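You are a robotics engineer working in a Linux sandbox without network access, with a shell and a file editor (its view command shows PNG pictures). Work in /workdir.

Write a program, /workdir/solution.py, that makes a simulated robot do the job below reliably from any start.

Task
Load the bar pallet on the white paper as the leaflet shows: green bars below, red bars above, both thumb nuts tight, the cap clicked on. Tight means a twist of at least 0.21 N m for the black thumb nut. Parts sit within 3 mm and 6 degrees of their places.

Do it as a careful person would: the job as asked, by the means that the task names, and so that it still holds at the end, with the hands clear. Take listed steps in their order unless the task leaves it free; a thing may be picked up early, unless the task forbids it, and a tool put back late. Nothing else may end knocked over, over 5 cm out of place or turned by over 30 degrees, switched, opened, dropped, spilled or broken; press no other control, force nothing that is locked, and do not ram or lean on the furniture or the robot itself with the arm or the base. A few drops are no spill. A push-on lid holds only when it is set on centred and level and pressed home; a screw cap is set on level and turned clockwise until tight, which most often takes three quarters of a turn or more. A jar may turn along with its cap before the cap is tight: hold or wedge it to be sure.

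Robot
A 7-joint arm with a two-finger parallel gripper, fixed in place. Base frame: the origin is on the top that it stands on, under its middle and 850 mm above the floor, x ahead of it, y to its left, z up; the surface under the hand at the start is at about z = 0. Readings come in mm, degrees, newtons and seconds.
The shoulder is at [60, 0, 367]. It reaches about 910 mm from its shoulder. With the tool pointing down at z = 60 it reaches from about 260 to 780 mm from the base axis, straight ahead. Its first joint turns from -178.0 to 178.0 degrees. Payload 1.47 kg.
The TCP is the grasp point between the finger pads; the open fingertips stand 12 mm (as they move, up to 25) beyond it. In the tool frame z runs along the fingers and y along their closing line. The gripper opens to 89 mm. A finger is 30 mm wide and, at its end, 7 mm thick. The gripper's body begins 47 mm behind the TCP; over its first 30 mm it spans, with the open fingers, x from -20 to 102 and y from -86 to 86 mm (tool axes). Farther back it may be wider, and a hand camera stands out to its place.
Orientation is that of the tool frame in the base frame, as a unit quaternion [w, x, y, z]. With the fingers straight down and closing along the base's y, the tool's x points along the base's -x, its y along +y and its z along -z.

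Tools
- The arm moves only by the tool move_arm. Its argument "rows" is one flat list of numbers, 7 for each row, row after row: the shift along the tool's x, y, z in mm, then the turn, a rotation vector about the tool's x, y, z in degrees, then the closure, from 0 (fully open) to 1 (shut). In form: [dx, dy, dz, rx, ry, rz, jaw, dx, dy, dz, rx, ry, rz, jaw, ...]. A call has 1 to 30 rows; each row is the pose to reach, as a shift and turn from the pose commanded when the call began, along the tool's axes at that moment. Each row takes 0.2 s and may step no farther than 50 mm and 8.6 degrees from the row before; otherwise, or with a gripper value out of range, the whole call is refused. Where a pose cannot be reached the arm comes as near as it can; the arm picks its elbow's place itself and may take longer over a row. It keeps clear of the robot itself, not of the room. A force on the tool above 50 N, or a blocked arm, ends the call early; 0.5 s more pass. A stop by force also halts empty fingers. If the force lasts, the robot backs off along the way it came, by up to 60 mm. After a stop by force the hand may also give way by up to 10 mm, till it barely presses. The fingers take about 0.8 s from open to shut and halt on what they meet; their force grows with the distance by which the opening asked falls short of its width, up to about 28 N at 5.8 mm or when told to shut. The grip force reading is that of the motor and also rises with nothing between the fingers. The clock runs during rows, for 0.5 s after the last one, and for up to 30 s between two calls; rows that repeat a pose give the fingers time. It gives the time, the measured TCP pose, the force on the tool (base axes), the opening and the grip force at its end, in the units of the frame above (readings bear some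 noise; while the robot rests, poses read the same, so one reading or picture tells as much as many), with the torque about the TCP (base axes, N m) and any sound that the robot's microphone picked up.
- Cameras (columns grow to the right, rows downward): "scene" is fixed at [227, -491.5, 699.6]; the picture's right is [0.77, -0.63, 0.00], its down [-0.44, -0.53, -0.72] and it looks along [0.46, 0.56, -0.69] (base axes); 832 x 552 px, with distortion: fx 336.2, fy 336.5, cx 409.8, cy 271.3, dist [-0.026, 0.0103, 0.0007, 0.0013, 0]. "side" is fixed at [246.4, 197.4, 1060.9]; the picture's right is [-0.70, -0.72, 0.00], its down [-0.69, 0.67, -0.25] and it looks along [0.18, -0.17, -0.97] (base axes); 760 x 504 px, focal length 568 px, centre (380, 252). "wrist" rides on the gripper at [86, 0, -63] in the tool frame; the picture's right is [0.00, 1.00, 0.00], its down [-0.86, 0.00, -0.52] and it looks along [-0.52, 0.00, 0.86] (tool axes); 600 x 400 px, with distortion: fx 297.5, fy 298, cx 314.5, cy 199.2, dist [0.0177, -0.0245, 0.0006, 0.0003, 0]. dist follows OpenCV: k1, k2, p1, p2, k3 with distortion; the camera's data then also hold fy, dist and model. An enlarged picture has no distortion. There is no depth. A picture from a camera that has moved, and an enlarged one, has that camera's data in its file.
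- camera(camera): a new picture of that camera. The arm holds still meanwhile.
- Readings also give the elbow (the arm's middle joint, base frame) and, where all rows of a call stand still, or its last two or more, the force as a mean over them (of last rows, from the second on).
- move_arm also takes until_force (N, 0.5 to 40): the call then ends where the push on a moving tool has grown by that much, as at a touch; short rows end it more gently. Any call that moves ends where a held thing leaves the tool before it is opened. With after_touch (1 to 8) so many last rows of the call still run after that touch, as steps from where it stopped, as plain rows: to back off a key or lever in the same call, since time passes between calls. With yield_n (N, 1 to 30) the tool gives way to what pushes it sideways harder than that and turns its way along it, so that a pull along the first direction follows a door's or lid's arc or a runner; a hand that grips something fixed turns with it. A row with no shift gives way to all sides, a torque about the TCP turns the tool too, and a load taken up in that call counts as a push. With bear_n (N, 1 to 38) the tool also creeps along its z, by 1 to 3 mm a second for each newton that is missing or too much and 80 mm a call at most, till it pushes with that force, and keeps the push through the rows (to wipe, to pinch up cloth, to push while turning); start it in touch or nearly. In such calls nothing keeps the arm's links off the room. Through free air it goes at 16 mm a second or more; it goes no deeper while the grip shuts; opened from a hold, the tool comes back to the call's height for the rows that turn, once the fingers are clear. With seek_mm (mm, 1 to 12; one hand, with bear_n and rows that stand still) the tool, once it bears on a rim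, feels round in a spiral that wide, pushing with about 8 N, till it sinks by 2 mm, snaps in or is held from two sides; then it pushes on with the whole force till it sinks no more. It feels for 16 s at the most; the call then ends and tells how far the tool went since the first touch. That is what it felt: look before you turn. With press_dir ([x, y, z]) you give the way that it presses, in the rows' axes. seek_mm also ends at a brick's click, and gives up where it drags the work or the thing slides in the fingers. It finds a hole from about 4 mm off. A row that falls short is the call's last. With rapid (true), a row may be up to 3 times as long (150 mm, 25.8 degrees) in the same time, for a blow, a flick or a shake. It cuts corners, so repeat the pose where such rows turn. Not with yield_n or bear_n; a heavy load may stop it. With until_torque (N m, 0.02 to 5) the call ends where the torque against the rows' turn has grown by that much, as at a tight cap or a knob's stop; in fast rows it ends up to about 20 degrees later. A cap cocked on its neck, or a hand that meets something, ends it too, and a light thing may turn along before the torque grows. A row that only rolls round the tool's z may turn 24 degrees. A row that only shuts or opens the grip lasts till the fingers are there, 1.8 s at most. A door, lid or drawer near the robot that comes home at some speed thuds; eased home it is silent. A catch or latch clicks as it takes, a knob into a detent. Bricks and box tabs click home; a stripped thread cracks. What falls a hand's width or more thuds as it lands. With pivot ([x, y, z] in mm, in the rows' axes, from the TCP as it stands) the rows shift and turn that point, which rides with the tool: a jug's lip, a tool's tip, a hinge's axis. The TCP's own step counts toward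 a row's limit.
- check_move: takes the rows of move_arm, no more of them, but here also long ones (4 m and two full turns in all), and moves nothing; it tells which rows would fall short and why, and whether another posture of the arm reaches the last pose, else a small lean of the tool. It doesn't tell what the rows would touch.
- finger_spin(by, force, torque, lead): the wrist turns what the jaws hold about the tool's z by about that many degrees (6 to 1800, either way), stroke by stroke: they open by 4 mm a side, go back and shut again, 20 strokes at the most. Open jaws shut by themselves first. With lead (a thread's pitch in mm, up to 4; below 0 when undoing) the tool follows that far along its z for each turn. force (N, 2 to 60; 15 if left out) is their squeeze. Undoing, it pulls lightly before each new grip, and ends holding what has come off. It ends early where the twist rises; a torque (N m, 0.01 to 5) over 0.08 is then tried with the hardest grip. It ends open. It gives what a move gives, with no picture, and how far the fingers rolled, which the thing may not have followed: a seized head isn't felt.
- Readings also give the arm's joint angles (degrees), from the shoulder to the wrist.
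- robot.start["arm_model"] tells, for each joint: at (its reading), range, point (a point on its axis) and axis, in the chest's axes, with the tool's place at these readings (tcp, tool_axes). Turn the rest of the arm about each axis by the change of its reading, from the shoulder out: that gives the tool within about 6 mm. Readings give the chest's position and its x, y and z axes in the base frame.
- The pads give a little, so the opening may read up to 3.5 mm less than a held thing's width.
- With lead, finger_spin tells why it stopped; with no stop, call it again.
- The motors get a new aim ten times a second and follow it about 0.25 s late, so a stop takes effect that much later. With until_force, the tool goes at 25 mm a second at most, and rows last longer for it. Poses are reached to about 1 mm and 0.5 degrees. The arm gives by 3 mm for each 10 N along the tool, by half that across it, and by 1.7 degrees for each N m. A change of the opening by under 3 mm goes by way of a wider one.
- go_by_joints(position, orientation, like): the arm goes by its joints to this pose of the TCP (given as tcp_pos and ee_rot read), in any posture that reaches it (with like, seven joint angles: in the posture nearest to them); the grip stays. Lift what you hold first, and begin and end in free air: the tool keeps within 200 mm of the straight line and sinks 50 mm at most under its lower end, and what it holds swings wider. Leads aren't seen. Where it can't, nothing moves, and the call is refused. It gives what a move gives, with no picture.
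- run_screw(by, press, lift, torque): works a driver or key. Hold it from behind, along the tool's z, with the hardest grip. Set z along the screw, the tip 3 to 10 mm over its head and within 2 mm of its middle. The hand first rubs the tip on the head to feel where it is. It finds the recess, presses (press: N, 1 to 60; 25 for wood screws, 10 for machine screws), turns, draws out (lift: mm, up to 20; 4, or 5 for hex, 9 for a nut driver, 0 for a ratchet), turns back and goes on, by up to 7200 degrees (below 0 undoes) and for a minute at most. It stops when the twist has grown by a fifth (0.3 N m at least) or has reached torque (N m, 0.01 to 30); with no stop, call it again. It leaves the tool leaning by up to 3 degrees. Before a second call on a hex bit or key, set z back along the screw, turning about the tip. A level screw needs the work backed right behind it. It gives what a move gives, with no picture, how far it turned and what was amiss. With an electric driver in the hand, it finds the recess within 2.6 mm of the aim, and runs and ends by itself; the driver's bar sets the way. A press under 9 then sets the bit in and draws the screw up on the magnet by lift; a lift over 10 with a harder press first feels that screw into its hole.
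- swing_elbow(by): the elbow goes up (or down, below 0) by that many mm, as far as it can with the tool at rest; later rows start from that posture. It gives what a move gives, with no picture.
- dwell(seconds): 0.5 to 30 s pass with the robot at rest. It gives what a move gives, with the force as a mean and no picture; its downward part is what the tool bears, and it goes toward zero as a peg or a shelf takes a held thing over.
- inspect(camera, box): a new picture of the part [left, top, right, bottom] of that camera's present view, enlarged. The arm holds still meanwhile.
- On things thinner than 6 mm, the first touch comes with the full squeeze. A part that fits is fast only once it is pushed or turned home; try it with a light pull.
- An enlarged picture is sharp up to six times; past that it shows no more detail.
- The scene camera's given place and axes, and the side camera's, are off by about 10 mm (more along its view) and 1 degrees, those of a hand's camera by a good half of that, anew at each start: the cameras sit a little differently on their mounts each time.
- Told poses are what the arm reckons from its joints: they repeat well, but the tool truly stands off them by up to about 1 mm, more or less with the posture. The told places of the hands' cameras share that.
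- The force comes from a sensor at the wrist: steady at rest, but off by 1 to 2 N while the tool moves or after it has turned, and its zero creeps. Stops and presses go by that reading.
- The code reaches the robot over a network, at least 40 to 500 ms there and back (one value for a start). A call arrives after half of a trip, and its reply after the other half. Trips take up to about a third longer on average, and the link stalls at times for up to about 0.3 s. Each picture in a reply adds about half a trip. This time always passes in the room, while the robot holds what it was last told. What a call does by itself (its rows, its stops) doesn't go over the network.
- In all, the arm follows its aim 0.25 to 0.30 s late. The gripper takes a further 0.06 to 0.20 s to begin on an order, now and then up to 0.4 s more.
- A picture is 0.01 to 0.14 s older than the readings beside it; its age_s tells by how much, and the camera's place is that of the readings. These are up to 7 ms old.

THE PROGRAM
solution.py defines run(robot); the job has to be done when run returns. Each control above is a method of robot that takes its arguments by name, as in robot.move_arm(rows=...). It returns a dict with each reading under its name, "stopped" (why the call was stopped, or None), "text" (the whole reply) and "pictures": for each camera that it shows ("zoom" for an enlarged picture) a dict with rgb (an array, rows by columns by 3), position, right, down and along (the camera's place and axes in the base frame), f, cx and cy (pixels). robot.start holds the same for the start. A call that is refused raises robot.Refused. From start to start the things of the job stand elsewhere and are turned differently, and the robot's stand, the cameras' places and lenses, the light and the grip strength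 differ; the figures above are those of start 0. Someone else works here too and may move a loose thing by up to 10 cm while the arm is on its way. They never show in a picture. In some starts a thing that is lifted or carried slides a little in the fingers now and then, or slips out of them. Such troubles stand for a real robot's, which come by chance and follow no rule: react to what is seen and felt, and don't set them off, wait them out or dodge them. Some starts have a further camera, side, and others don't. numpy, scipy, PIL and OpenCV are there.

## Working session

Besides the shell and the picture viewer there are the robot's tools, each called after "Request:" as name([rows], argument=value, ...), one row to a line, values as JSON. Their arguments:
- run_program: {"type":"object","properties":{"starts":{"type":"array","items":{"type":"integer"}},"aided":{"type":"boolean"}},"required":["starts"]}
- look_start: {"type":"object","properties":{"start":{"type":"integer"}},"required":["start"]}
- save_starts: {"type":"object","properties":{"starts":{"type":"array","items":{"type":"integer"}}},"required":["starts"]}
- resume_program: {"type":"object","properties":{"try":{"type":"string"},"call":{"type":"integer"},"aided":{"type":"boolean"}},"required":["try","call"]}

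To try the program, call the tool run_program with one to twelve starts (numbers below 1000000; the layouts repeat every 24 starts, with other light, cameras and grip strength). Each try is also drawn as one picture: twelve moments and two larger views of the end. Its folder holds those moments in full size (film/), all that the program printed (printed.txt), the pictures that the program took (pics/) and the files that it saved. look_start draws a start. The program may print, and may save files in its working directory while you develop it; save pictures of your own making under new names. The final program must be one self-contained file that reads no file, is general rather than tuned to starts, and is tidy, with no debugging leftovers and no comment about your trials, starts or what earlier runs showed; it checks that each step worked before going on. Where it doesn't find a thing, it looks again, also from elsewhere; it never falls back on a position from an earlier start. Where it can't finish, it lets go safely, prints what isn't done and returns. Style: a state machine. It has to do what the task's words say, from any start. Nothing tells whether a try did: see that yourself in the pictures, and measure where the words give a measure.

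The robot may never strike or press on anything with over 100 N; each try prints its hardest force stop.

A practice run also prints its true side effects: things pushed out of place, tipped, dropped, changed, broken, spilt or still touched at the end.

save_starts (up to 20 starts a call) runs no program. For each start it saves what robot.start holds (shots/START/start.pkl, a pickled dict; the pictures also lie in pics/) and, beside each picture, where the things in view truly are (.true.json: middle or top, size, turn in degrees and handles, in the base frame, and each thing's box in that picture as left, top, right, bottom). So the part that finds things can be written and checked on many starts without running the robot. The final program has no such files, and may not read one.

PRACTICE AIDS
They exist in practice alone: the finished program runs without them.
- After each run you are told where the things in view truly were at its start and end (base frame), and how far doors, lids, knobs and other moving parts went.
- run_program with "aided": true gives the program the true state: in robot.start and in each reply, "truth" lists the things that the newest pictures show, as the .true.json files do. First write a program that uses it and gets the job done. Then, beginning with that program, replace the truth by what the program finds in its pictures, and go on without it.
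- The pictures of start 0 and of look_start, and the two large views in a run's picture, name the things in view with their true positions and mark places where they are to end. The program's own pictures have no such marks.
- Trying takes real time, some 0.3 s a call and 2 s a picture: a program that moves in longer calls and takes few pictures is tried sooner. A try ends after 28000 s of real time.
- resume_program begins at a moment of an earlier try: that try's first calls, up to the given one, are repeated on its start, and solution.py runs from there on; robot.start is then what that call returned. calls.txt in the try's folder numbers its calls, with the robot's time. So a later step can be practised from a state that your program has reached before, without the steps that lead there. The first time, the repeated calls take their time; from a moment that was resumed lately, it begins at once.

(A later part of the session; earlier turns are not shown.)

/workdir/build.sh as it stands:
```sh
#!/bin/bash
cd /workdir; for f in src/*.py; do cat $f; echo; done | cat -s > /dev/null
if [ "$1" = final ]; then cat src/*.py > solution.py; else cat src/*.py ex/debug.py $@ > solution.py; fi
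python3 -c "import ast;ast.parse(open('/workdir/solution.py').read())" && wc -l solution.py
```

```bash
cd /workdir && cat src/70_job.py
```

```text
# ---------------------------------------------------------------- the job

SURVEY_HEIGHT = 380.0
SURE = 0.55  # the share of a part's outline that has to lie on edges
SNUG_TORQUE = 0.2
NUT_TORQUES = (0.37, 0.35, 0.32)
THREAD_PITCH = 1.5


class State(enum.Enum):
    SURVEY = enum.auto()    # look over the whole work area
    CHOOSE = enum.auto()    # choose the leaflet's next part and a grasp
    APPROACH = enum.auto()  # look at it closely
    PICK = enum.auto()
    SET_DOWN = enum.auto()  # put it down for a better grip
    ALIGN = enum.auto()     # bring its hole over the pin
    INSERT = enum.auto()
    TIGHTEN = enum.auto()
    PRESS = enum.auto()
    CHECK = enum.auto()     # let go and see that it sits
    FINISH = enum.auto()
    END = enum.auto()


def distinct(parts):
    """The best sighting of each part."""
    kept = []
    for part in sorted(parts, key=lambda p: -p.share):
        if not any(other.kind == part.kind and overlap(part.kind, other.pose, part.pose) for other in kept):
            kept.append(part)
    return kept


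class Job:
    """The state machine: each state is the method of its name and returns the next state."""

    def __init__(self, robot):
        self.arm = Arm(robot)
        self.chain = self.arm.chain
        self.bench = Bench(self.chain)
        self.target = self.grasp = self.held = self.pin = self.goal = None
        self.barred = []  # tool poses that didn't work
        self.tries = collections.Counter()  # visits to each state since the last part was seated

    def run(self):
        state = State.SURVEY
        while state is not State.END:
            self.tries[state] += 1
            if self.tries[state] > (4 if state is State.SURVEY else 14):
                state = State.FINISH
            state = getattr(self, state.name.lower())()

    # Moving about

    def go(self, goal):
        """Travel through free air. Large turns are made over the middle of the work area."""
        joints = self.chain.posture(goal)
        if joints is None:
            return False
        if abs(joints[6] - self.arm.joints[6]) > 60:
            for place, roll in ((self.arm.aim[:3, 3], self.arm.joints[6]), (goal[:3, 3], joints[6])):
                free = self.bench.open_air(place)
                if gap(free, place) > 25:
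                    stop = hand_down((*free[:2], max(free[2], 200)), self.chain.bearing(free) - np.clip(roll, -160, 160))
                    self.arm.travel(stop, self.chain.posture(stop))
        return self.arm.travel(goal, joints)

    def rise(self):
        """Draw the hand back along the fingers to the cruising height."""
        if self.arm.aim[2, 3] < CRUISE - 30:
            self.arm.move(backed_off(self.arm.aim), step=25)

    def holding(self):
        return self.held is not None and abs(self.arm.opening - GRIP[self.target.kind][0]) < 5

    def lost(self):
        """The part has left the fingers: look for it."""
        self.held = None
        self.arm.grip(GRIP[self.target.kind][2])
        self.arm.shift(max(CRUISE - self.arm.aim[2, 3], 10) * UP, step=20)
        return State.SURVEY

    # Looking

    def look_from(self, station, side, height=SURVEY_HEIGHT):
        self.go(hand_down((*station[:2], height), self.chain.bearing(station) + side))
        return self.arm.look()

    def sightings(self, view, known):
        """The parts that a picture may show. Small ones count only once they have been enlarged."""
        bench, found, hunches = self.bench, [], 0
        for part in detect(view, HALF, bench.cover()):
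            if self.chain.radius(part.middle) > 840 or bench.in_stack(part):
                continue
            if part.kind in ROUND:
                if any(other.kind == part.kind and gap(other.middle, part.middle) < 15 for other in known):
                    continue
                if part.share < 0.55:
                    if part.kind != bench.next_step()[0] or bench.beyond(part.middle) > 100 or hunches == 3:
                        continue
                    hunches += 1
                close = [self.arm.zoom(view, part.middle, 70)]
                part = fit_level(part.kind, part.pose, close)
                part = part if part.share > 0.8 else fit_askew(part, close)
            if part.share > 0.3 or part.kind in ROUND:
                found.append(part)
        return found

    def look_round(self, station, looks, views, seen):
        for side, height in looks:
            views.append(self.look_from(station, side, height))
            seen += self.sightings(views[-1], seen)

    def move_over_bars(self):
        """Bring the hand above the bars, as the fixed cameras show them."""
        arm = self.arm
        leads = [pose[:3, 3] for view in arm.fixed_views() for kind in BARS for pose in guess(view, kind)[:5]]
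        leads = [lead for lead in leads if self.chain.radius(lead) < 760] or [arm.aim[:3, 3]]
        station = self.chain.within(np.median(leads, 0), 330, 480)
        self.bench.stations = [station]
        for place in (arm.aim[:3, 3], station):
            arm.move(frame((*place[:2], SURVEY_HEIGHT), arm.aim[:3, :3]))

    def calibrate(self, views, seen):
        """Find how the hand camera really sits, from parts that it saw from several sides."""
        parts = [Part(part.kind, part.pose) for part in distinct(seen) if part.share > 0.62 and part.kind not in ROUND]
        for reach in (8, 3) if parts else ():
            fit_together(parts, views, (8, 8, 3, 0.7, 0.7, 3), reach, mount_slack=(5, 5, 5, 0.7, 0.7, 0.7))

    def take_stock(self, views, seen):
        """Keep the sightings on which the pictures agree."""
        bench, cover, parts = self.bench, self.bench.cover(), []
        for first in distinct(seen):
            if first.kind in ROUND:
                part = fit(first.kind, first.pose, views + first.views, (8, 8, 6, 1, 1, 1), 8, cover=cover)
                sure = first.share + part.agreed > (1.48 if self.tries[State.SURVEY] < 3 else 1.2)
            else:
                part = fit_level(first.kind, first.pose, views, cover)
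                if part.share < SURE and first.kind == bench.next_step()[0]:
                    part = fit_askew(part, first.views + [v for v in views if v is not first.views[0]], cover)
                sure = part.share > SURE and part.agreed > 0.35
            if sure and not bench.in_stack(part):
                parts.append(part)
        pallets = [part for part in parts if part.kind == "pallet" and part.share > 0.65 and part.score > 150]
        bench.pallet = max(pallets, key=lambda p: p.score, default=bench.pallet) or find_tipped_pallet(views)
        bench.loose = [part for part in distinct(parts) if part.kind != "pallet"]
        for part in bench.loose + [bench.pallet] * bool(bench.pallet):
            bench.widen(part)

    def look_closely(self, view):
        """Bring up to date the loose parts that a close picture shows; returns the target if it is there."""
        bench, target, cover = self.bench, self.target, self.bench.cover()
        kind, views = target.kind, [view]
        found = [part for part in distinct(detect(view, {kind, *BARS}, cover)) if part.share > 0.3
                 and gap(part.middle, view.eye) < 260 and bench.beyond(part.middle) < 130 and not bench.in_stack(part)]
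        near = [part for part in found if part.kind == kind and gap(part.middle, target.middle) < 25]
        if kind in ROUND:
            views = [self.arm.zoom(view, (near + [target])[0].middle, 70)]
        options = [fit(kind, pose, views, (5, 5, 2.5, 0.7, 0.7, 0.1 if kind in ROUND else 3), 4, cover=cover)
                   for pose in [part.pose for part in near] + [target.pose]]
        part = max(options, key=lambda p: p.share + (0.1 if p is options[0] else 0))
        if kind in ROUND:
            part = right_way_round(part, views, (5, 5, 3, 0.7, 0.7, 0.7))
        if (near or part.share > 0.3) and (part.share < (0.8 if kind in ROUND else SURE) or tilt_of(part.pose) > 4):
            self.arm.shift(30 * UP + 45 * unit(bench.open_air(part.middle) - part.middle + (0.1, 0, 0)) * (1, 1, 0))
            views.append(self.arm.look())
            if kind in ROUND:
                views[-1] = self.arm.zoom(views[-1], part.middle, 80)
            part = fit_askew(fit(kind, part.pose, views, (5, 5, 3, 0.7, 0.7, 2), 4, cover=cover), views, cover)
        found = [other for other in found if other.share > (0.8 if other.kind in ROUND else SURE) and other not in near]
        there = part.share > (0.68 if kind in ROUND else 0.45)
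        found += [part] * bool(there)
        bench.loose = found + [old for old in bench.loose if old is not target and not any(
            new.kind == old.kind and overlap(old.kind, old.pose, new.pose) for new in found)]
        return part if there else None

    def see_held(self, view):
        """Measure how the part sits in the fingers, also if it has slid or turned in them."""
        tool, kind = self.arm.pose, self.target.kind
        expected, axes = tool @ self.held, tool[:3, :3]
        views = [self.arm.zoom(view, expected[:3, 3], 60) if kind in ROUND else view]
        part = fit(kind, expected, views, (4, 0.8, 3, 0.3, 0.3, 0.4), 5, axes)
        slides = [(0, 0)] if part.share > 0.7 else itertools.product((0, -10, 10), (0, -9, 9, -20, 20, -35, 35, -60, 60))
        pad = tool @ frame((0, 0, 18))
        starts = [pad @ frame((x, 0, 0), turn((0, pitch, 0))) @ inverse(pad) @ expected for x, pitch in slides]
        starts += [upside_down(part)] if kind in ROUND else []
        free = max((fit(kind, pose, views, (8, 1, 6, 3, 8, 2), 7, axes) for pose in starts), key=lambda p: p.score)
        if free.score > part.score + 0.07 * abs(free.score) and not alike(free.pose, part.pose, 3, 2):
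            part = free
        if part.share > 0.4:
            self.held = inverse(tool) @ part.pose
        return part

    def see_pallet(self, view, others):
        """Measure where the pallet stands, also if it has been moved; returns whether it was seen."""
        bench, known = self.bench, self.bench.pallet
        in_front = [part.corners for part in others]

        def fitted(pose, reach):
            cover = in_front + [carry(pose @ inverse(known.pose), corners) for corners in bench.cover()]
            return fit("pallet", pose, [view], (6, 6, 0.1, 0.05, 0.05, 3), reach, cover=cover)

        pallet = fitted(known.pose, 5)
        if pallet.share < 0.6:
            starts = [pose if pose[:3, 0] @ known.pose[:3, 0] > 0 else half_turn(pose) for pose in guess(view, "pallet")]
            starts += [known.pose @ frame((x, y, 0)) for x in (-40, -20, 0, 20, 40) for y in (-20, 0, 20)]
            starts = [shifted(pose, (known.middle[2] - pose[2, 3]) * UP) for pose in starts if gap(pose, known.pose) < 130]
            pallet = max([pallet] + [fitted(fitted(pose, 14).pose, 4) for pose in starts], key=lambda p: p.score)
        if pallet.share > 0.5:
            bench.pallet = pallet
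            bench.widen(pallet)
        return pallet.share > 0.5

    def see_on_pin(self, view, expected):
        """The part on its pin, about so far above its seat; None if it isn't there."""
        kind, seat = self.target.kind, self.bench.seat(self.target.kind, self.pin)
        views = [self.arm.zoom(view, seat[:3, 3] + expected * UP, 70) if kind in ROUND else view]
        slack = (0.7, 0.7, 6, 0.5, 0.5, 0.1 if kind in ROUND else 3)
        part = max((fit(kind, shifted(seat, lift * UP), views, slack, 4) for lift in (expected, expected + 5, 0)),
                   key=lambda p: p.share)
        return part if part.share > 0.35 and gap(part.middle, seat) < 3.5 else None

    # The states

    def survey(self):
        bench, views, seen = self.bench, [], []
        first = not bench.stations
        if first:
            self.move_over_bars()
        else:
            self.arm.grip(FULL_OPENING)
        left, right = ((90, -90), (0, 165), (45, -135), (135, -45))[(self.tries[State.SURVEY] - 1) % 4]
        self.look_round(bench.stations[0], [(left, SURVEY_HEIGHT), (right, SURVEY_HEIGHT)], views, seen)
        for kinds in (("pallet",), PLATES):
            places = [part for part in seen if part.kind in kinds and part.share > 0.65]
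            if places:
                bench.stations[1:] = [self.chain.within(max(places, key=lambda p: p.share).middle, 330, 520)]
                break
        looks = [(right, SURVEY_HEIGHT), (right, 210), (left, 210), (left, SURVEY_HEIGHT)]
        self.look_round(bench.stations[-1], looks, views, seen)
        if first:
            self.calibrate(views, seen)
        self.take_stock(views, seen)
        bench.grounds = [plain_ground(view, []) for view in views]
        return State.CHOOSE if bench.pallet else State.SURVEY

    def choose(self):
        bench = self.bench
        kind, pins = bench.next_step()
        if kind is None:
            return State.FINISH
        parts = [part for part in bench.loose if part.kind == kind]
        for part, pin in itertools.product(parts, pins) if kind == "nut" else ():
            if gap(part.middle, bench.seat(kind, pin)) < 5 and part.middle[2] > bench.seat(kind, pin)[2, 3] - 5:
                self.target, self.pin = part, pin
                bench.loose.remove(part)
                return State.TIGHTEN
        in_the_way = [part for part in parts if overlap("pallet", bench.pallet.pose, part.pose)]
        for choice in (in_the_way, [part for part in parts if part not in in_the_way]):
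            best = np.inf
            for part in sorted(choice, key=lambda p: abs(self.chain.radius(p.middle) - 420)):
                cost, grasp = bench.plan(part, self.arm.aim, self.barred, best - 0.5)
                if grasp is not None:
                    best, self.grasp, self.target = cost, grasp, part
            if best < np.inf:
                return State.APPROACH
        self.barred = []
        return State.SURVEY

    def approach(self):
        arm = self.arm
        tool = self.target.pose @ self.grasp
        if arm.opening < GRIP[self.target.kind][1] - 8:
            arm.grip(GRIP[self.target.kind][1])
        if not self.go(backed_off(tool)):
            self.barred.append(tool)
            return State.CHOOSE
        hover = arm.aim
        part = self.look_closely(arm.look())
        grasp = self.bench.plan(part, hover, self.barred)[1] if part else None
        if grasp is None:
            return State.CHOOSE
        self.target, self.grasp = part, grasp
        if not alike(backed_off(part.pose @ grasp), arm.aim, 30, 16) and not self.go(backed_off(part.pose @ grasp)):
            self.barred.append(part.pose @ grasp)
            return State.CHOOSE
        return State.PICK

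    def pick(self):
        arm, part = self.arm, self.target
        tool = part.pose @ self.grasp
        arm.set_opening(GRIP[part.kind][1])
        if not alike(backed_off(tool), arm.aim, 8, 3):
            arm.move(backed_off(tool))
        if arm.move(tool @ frame((0, 0, -42)), step=25) and arm.can_move(tool):
            arm.move(tool, step=5, until_force=7)
        off = carry(inverse(tool), arm.pose[:3, 3])
        if alike(arm.pose, tool, 3.5, 2):
            arm.grip(0)
            self.held = frame(-off * (1, 0, 1)) @ inverse(self.grasp)
        if not self.holding():
            self.held = None
            if self.tries[State.PICK] > 1:
                self.barred.append(tool)
            arm.grip(GRIP[part.kind][1])
            self.rise()
            return State.APPROACH
        self.bench.loose.remove(part)
        arm.move(arm.aim @ frame((0, 0, -30)), step=12)
        way_out = self.bench.way_out(Part(part.kind, arm.aim @ self.held))
        if way_out.any():
            arm.shift(way_out, step=15)
        self.rise()
        return State.ALIGN

    def set_down(self):
        arm, bench, kind = self.arm, self.bench, self.target.kind
        if not self.holding():
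            return self.lost()
        visit = self.tries[State.SET_DOWN]
        view = self.look_from(bench.stations[visit // 2 % len(bench.stations) - 1], 90 * (-1) ** visit, 300)
        if not self.holding():
            return self.lost()
        part = self.see_held(view)
        places = bench.resting_places(kind, self.held, bench.grounds + [plain_ground(view, [part.corners])])
        places = [tool for tool in places if not any(alike(tool, other, 70, 30) for other in self.barred)]
        tool = next((tool for tool in places[:4] if self.go(backed_off(tool)) or not self.holding()), None)
        if tool is None or not self.holding():
            return State.SET_DOWN
        if not (arm.can_move(tool) and arm.move(shifted(tool, 40 * UP), step=25)):
            self.barred.append(tool)
            self.rise()
            return State.SET_DOWN
        if arm.move(shifted(tool, 8 * UP), step=5, until_force=5):
            arm.move(shifted(tool, -6 * UP), step=2, until_force=4)
        if not self.holding():
            return self.lost()
        if arm.pose[2, 3] - tool[2, 3] > 14:
            self.barred.append(tool)
            self.rise()
            return State.SET_DOWN
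        pose = arm.pose @ self.held
        if kind not in ROUND or tilt_of(pose) < 35:
            pose = flat(*pose[:2, 3], arm.pose[2, 3] - tool[2, 3] + HALF[kind][2], yaw_of(pose) * (kind not in ROUND))
        bench.loose.append(Part(kind, pose))
        self.held = None
        arm.grip(GRIP[kind][1])
        self.rise()
        return State.CHOOSE

    def align(self):
        arm, bench, kind = self.arm, self.bench, self.target.kind
        if not self.holding():
            return self.lost()
        if not square(kind, inverse(self.held)):
            return State.SET_DOWN
        cost, self.pin, goal = bench.placing(kind, self.held, bench.next_step()[1], bench.obstacles())
        if cost == np.inf:
            return State.SET_DOWN
        hover = hover_over(goal, kind, self.held)
        if kind in PLATES:
            hover = bench.beside(hover)
        if not (alike(hover, arm.aim, 30, 16) or self.go(shifted(hover, 20 * UP))) or not arm.move(hover):
            return State.SET_DOWN if self.tries[State.ALIGN] % 3 == 0 else State.ALIGN
        view = arm.look()
        if not self.holding():
            return self.lost()
        part = self.see_held(view)
        if part.share < 0.4:
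            return State.SET_DOWN
        if not self.see_pallet(view, [part]):
            view = self.look_from(bench.stations[-1], 90 * (-1) ** self.tries[State.ALIGN])
            self.see_pallet(view, [Part(kind, arm.pose @ self.held)])
            return State.ALIGN
        seat = bench.seat(kind, self.pin)
        if kind in ROUND:
            seat = seat @ flat(0, 0, 0, yaw_of(inverse(seat) @ part.pose))
        self.goal = seat @ inverse(self.held)
        if not (alike(self.goal, goal, 7, 3) and square(kind, inverse(self.held))):
            return State.ALIGN
        return State.INSERT if kind not in PLATES or arm.move(hover_over(self.goal, kind, self.held)) else State.ALIGN

    def insert(self):
        arm, kind, goal = self.arm, self.target.kind, self.goal
        entry = PINS[0 if kind in PLATES else self.pin][2] - self.bench.seat(kind, self.pin)[2, 3] + HALF[kind][2]
        arm.move(shifted(goal, (entry + 5) * UP), step=8)
        for attempt, push in enumerate((4, 4) if kind in ROUND else (7, 13, 13)):
            fast = kind not in ROUND and arm.aim[2, 3] > goal[2, 3] + 9
            touched = fast and not arm.move(shifted(goal, 6 * UP), step=5, until_force=push)
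            touched = touched or not arm.move(shifted(goal, -5 * UP), step=2, until_force=push)
            if not self.holding():
                return self.lost()
            height = arm.pose[2, 3] - goal[2, 3]
            if not touched or height > entry + 4:
                break
            if kind in ROUND and height < entry - 3:
                return State.TIGHTEN if kind == "nut" else State.PRESS
            if kind not in ROUND and (abs(height) < 3.5 or (attempt and height < entry - 2 * HALF[kind][2] - 3)):
                return State.CHECK
            on_top = height > entry - 4
            if attempt == (0 if on_top else 1):
                arm.feel_in(6, 4 if on_top else 2)
                arm.shift(2 * UP)
        return self.draw_off()

    def draw_off(self):
        """Lift the part off the pin for another try; one that binds is let go, so as not to drag the pallet."""
        arm = self.arm
        lift = hover_over(self.goal, self.target.kind, self.held)[2, 3] - arm.aim[2, 3]
        arm.shift(min(lift, 4) * UP)
        return State.ALIGN if arm.shift(max(lift - 4, 1) * UP, step=5, until_force=9) else State.CHECK

    def tighten(self):
        """Turn the nut down, gripping it anew each time at the height at which it is seen."""
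        arm, bench = self.arm, self.bench
        self.held, height, tight = None, 8.0, False
        for _ in range(8):
            seat = bench.seat("nut", self.pin)[:3, 3]
            arm.grip(GRIP["nut"][1])
            if gap(arm.aim, seat) < 10:
                arm.unwind(WOUND)
            arm.shift(25 * UP)
            grip = hand_down((0, 0, tip_reach(GRIP["nut"][0]) - 4), self.chain.bearing(seat) - WOUND)
            self.go(shifted(grip, seat + (height + 28) * UP))
            view = arm.look()
            self.see_pallet(view, [Part("nut", frame(seat + height * UP))])
            nut = self.see_on_pin(view, height)
            if nut is None:
                return self.lost()
            height = nut.middle[2] - seat[2]
            if tight and height < 2:
                return State.CHECK
            arm.move(shifted(grip, bench.seat("nut", self.pin)[:3, 3] + height * UP), step=5, until_force=7)
            snug = arm.spin(np.clip(360 * height / THREAD_PITCH + 400, 400, 1500), SNUG_TORQUE, THREAD_PITCH)
            height = max(height - arm.reading.get("fingers rolled", 0) / 360 * THREAD_PITCH, 0)
            # The last strokes are short, because little more than this twist turns the pallet along.
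            tight = snug and any(arm.spin(12, torque, 0) for torque in NUT_TORQUES)
        return State.FINISH

    def press(self):
        arm = self.arm
        arm.heard = ""
        for push in (24, 32, 39):
            arm.move(shifted(self.goal, -14 * UP), step=2, until_force=push)
            if "snap" in arm.heard or "click" in arm.heard:
                arm.shift((arm.pose[2, 3] - arm.aim[2, 3]) * UP)
                return State.CHECK
            arm.shift(3 * UP)
        arm.shift(30 * UP, step=8)
        return State.ALIGN

    def check(self):
        arm, bench, kind = self.arm, self.bench, self.target.kind
        self.held = None
        if arm.opening < GRIP[kind][2] - 2:
            arm.grip(GRIP[kind][2])
        arm.shift(max(CRUISE - arm.aim[2, 3], 10) * UP, step=20)
        view = arm.look()
        self.see_pallet(view, [Part(kind, bench.seat(kind, self.pin))])
        part = self.see_on_pin(view, 0)
        if part is None or abs(part.middle[2] - bench.seat(kind, self.pin)[2, 3]) > (3 if kind in ROUND else 7):
            return State.TIGHTEN if part and kind == "nut" else State.SURVEY
        bench.seated.append((kind, self.pin))
        self.barred = []
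        self.tries.clear()
        return State.CHOOSE

    def finish(self):
        """Let go of anything still held, draw the hand clear and tell how far the job got."""
        arm = self.arm
        if self.holding():
            self.set_down()
        if self.holding():
            arm.shift(-arm.aim[2, 3] * UP, step=5, until_force=5)
            arm.grip(GRIP[self.target.kind][1])
        if arm.aim[2, 3] < 220:
            arm.shift((220 - arm.aim[2, 3]) * UP, step=25)
        missing = collections.Counter(kind for kind, _, pins in LEAFLET for pin in pins
                                      if (kind, pin) not in self.bench.seated)
        if missing:
            print("Not done. Still to put on:", ", ".join(f"{count} x {kind}" for kind, count in missing.items()))
        else:
            print("Done: the pallet is loaded, both nuts are tight and the cap has clicked on.")
        return State.END


def run(robot):
    Job(robot).run()
```

```bash
cd /workdir && ./build.sh && cat ex/debug.py && cat ex/sum.sh && cat ex/h1.py
```

```text
1725 solution.py

# ---- development log (not part of the final program)
import pickle as _pk, time as _time
np.set_printoptions(suppress=True,precision=1,linewidth=200)
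_LOG=open('log.txt','w'); _N=[0]; _VIEWS=[]
def L(*a): print(' '.join(map(str,a)).replace('np.float64',''),file=_LOG,flush=True)
def P6(T): return np.r_[T[:3,3],turn_of(T)].round(1)
def PD(T): return '%s y%.1f t%.1f'%(T[:3,3].round(1),yaw_of(T),min(tilt_of(T),180-tilt_of(T)))
class _Spy:
    def __init__(s,r): s.r=r; s.start=r.start; s.Refused=r.Refused; s.pic=0
    def __getattr__(s,n):
        f=getattr(s.r,n)
        def g(**k):
            try: r=f(**k)
            except s.r.Refused as e: L('   #',_N[0],n,'REFUSED',str(e)[:150]); raise
            _N[0]+=1
            if n in('camera','inspect'): L('   #%d'%_N[0],n,k); return r
            if n=='check_move':
                if 'every row' not in r['text']: L('   #%d'%_N[0],'check',r['text'][:200])
                return r
            if n=='dwell': return r
            kk={a:b for a,b in k.items() if a not in('rows','position','orientation','like','press_dir')}
            extra={a:b for a,b in r.items() if not a.startswith('stopped') and a not in('stopped','text','t','tcp_pos','ee_rot','force','torque','opening','grip_force','joint angles','elbow','chest position','chest axes','pictures','truth','stops so far','mean force',"joints allow a turn about the tool's z of")}
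            L('   #%d %.0fs'%(_N[0],r['t']),n[:6],np.array(r['tcp_pos']),'F',np.array(r['force']),'o',r['opening'],kk or '',np.array(r['joint angles']).round().astype(int) if n in('go_by_joints','finger_spin') else '',('STOP '+r['stopped'].replace('the force on the tool changed by as much as was asked; the commanded pose now lies on the ro','touch')[:70]) if r['stopped'] else '',extra or '')
            return r
        return g
def _wrap(name):
    f=getattr(Job,name)
    def g(self,*a,**k):
        if name.upper() in State.__members__: L(name.upper(),self.target.kind if self.target else '')
        t=_time.process_time(); r=f(self,*a,**k)
        b=self.bench
        if name=='survey':
            L('  mount',P6(self.arm.mount).tolist(),'pallet',b.pallet and (PD(b.pallet.pose),round(b.pallet.share,2),round(b.pallet.score)))
            for p in b.loose: L('   ',p.kind,PD(p.pose),round(p.share,2),round(p.agreed,2))
        if name in('choose','approach') and r in(State.APPROACH,State.PICK) and self.target and self.grasp is not None: L('  target',self.target.kind,PD(self.target.pose),round(self.target.share,2),'tool',PD(self.target.pose@self.grasp),'cpu %.1f'%(_time.process_time()-t))
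        if name=='see_held' and r: L('  held',P6(self.held@hand_down((0,0,0),0 if self.held[0,0]>0 else 180)) if self.target.kind not in ROUND else (self.held[:3,3].round(1),self.held[:3,2].round(3).tolist()),round(r.share,2))
        if name=='see_pallet': L('  pallet',r,PD(b.pallet.pose),round(b.pallet.share,2))
        if name=='align' and r is State.INSERT: L('  pin',self.pin,'goal',PD(self.goal))
        if name=='see_on_pin': L('  on pin',r and round(r.middle[2]-b.seat(self.target.kind,self.pin)[2,3],1),r and (round(r.share,2),carry(inverse(b.seat(self.target.kind,self.pin)),r.middle)[:2].round(1).tolist()))
        if name=='check':
            _pk.dump(dict(mount=self.arm.mount,bench={k:[(p.kind,p.pose,p.share) for p in v] if k=='loose' else (v.kind,v.pose,v.share) if k=='pallet' else v for k,v in vars(b).items() if k not in('chain','grounds')}),open('state%d.pkl'%_N[0],'wb'))
        return r
    setattr(Job,name,g)
for _n in [s.name.lower() for s in State if s.name!='END']+['see_held','see_pallet','see_on_pin']: _wrap(_n)
_look=Arm.look
def _look2(self,box=None):
    v=_look(self,box); _VIEWS.append((_N[0],v.tool,v.opening,v.mount.copy())); _pk.dump(_VIEWS,open('views.pkl','wb')); return v
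Arm.look=_look2
_run=run
def run(robot):
    try: _run(_Spy(robot))
    except Exception:
        import traceback; L(traceback.format_exc()); raise
#!/bin/bash
# compact state trace of runs
for d in "$@"; do echo "== $d"; awk '/^[A-Z_]+ /{s=$1; if(s=="CHOOSE"){printf " |"} else printf " %s", (s=="SURVEY"||s=="SET_DOWN"||s=="FINISH"||s=="TIGHTEN"||s=="PRESS")?s:substr(s,1,2)} /target/{if(s=="CHOOSE")printf "%s",substr($2,1,1)} /seek_mm/{printf "~"} /on pin/{printf "(%s)",$3} /REFUSED/{printf "!R"} /thud/{printf "!THUD"} /passed its limit/{printf "!50N"} /out of reach/{printf "!OOR"} /Traceback/{printf "!CRASH"} END{print ""}' $d/log.txt | sed 's/AP PI AL IN CH/./g; s/AP PI AL IN~ CH/~/g'; done

def pin_grasp(pin, angle, side, depth=9, down=11):
    x, y, top = PINS[pin]
    rotation = turn((angle, 0, 0)) @ hand_down((0, 0, 0), side)[:3, :3]
    return frame((x, y, top - down), rotation) @ frame((0, 0, depth - tip_reach(10)))

def _choose(self):
    arm,bench=self.arm,self.bench; P=bench.pallet
    st=self.chain.within(P.middle,300,520); bench.stations[1:]=[st]
    views=[self.look_from(st,s,300) for s in (-90,90,150)]
    P=bench.pallet=fit('pallet',P.pose,views,(5,5,5,3,3,3),5); L('pallet',P6(P.pose),P.share,P.agreed)
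    pts=bench.obstacles(); opts=[]
    for pin in (1,3):
        own=np.linalg.norm(carry(inverse(P.pose),pts)[:,:2]-PINS[pin][:2],axis=1)<6
        for lean in (0,5,10,15,20,25):
            tool=P.pose@pin_grasp(pin,tilt_of(P.pose)-lean,90)
            c=bench.risk([tool,backed_off(tool)],24,pts[~own]); j=self.chain.posture(tool)
            L('  opt',pin,lean,round(c,1),round(hand_clearance(tool,24,pts[~own]),1),j if j is None else j.round())
            opts.append((c-lean/30,pin,lean,tool))
    c,pin,lean,tool=min(opts,key=lambda o:o[0])
    if c==np.inf: return State.END
    arm.grip(24); self.go(backed_off(tool)); v=arm.look()
    P=bench.pallet=fit('pallet',P.pose,views+[v],(3,3,3,2,2,2),3); L('pallet',P6(P.pose),P.share,P.agreed)
    tool=P.pose@pin_grasp(pin,tilt_of(P.pose)-lean,90)
    arm.move(backed_off(tool)); arm.move(tool,step=5,until_force=6); arm.look(); arm.grip(0)
    held=inverse(arm.pose)@P.pose; pad=frame((0,0,16))
    def see():
        nonlocal held
        v=arm.look(); arm.robot.camera(camera='scene'); T=arm.pose
        best=max((fit('pallet',T@pad@frame(rotation=turn((0,a,0)))@inverse(pad)@held,[v],(5,3,5,4,6,4),6,T[:3,:3]) for a in range(-100,101,10)),key=lambda p:p.score)
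        L('  see tilt %.1f'%tilt_of(best.pose),'rel',P6(inverse(held)@inverse(T)@best.pose),round(best.share,2),round(best.score),'low %.1f'%best.corners[:,2].min(),'F',arm.force,'T',np.array(arm.reading['torque'])*10)
    see()
    for k in range(4):
        arm.shift(25*UP,step=5,until_force=25); see()
    axis=arm.aim[:3,1]
    for k in range(4):
        goal=arm.aim@pad@frame(rotation=turn((0,18,0)))@inverse(pad)
        if carry(goal,CAMERA_IN_TOOL)[2]<carry(arm.aim,CAMERA_IN_TOOL)[2]: goal=arm.aim@pad@frame(rotation=turn((0,-18,0)))@inverse(pad)
        if not arm.can_move(goal): L('cannot'); break
        arm.move(goal,swing=3); L('  lean',180-tilt_of(arm.aim),arm.joints); see()
    return State.END
Job.choose=_choose
```

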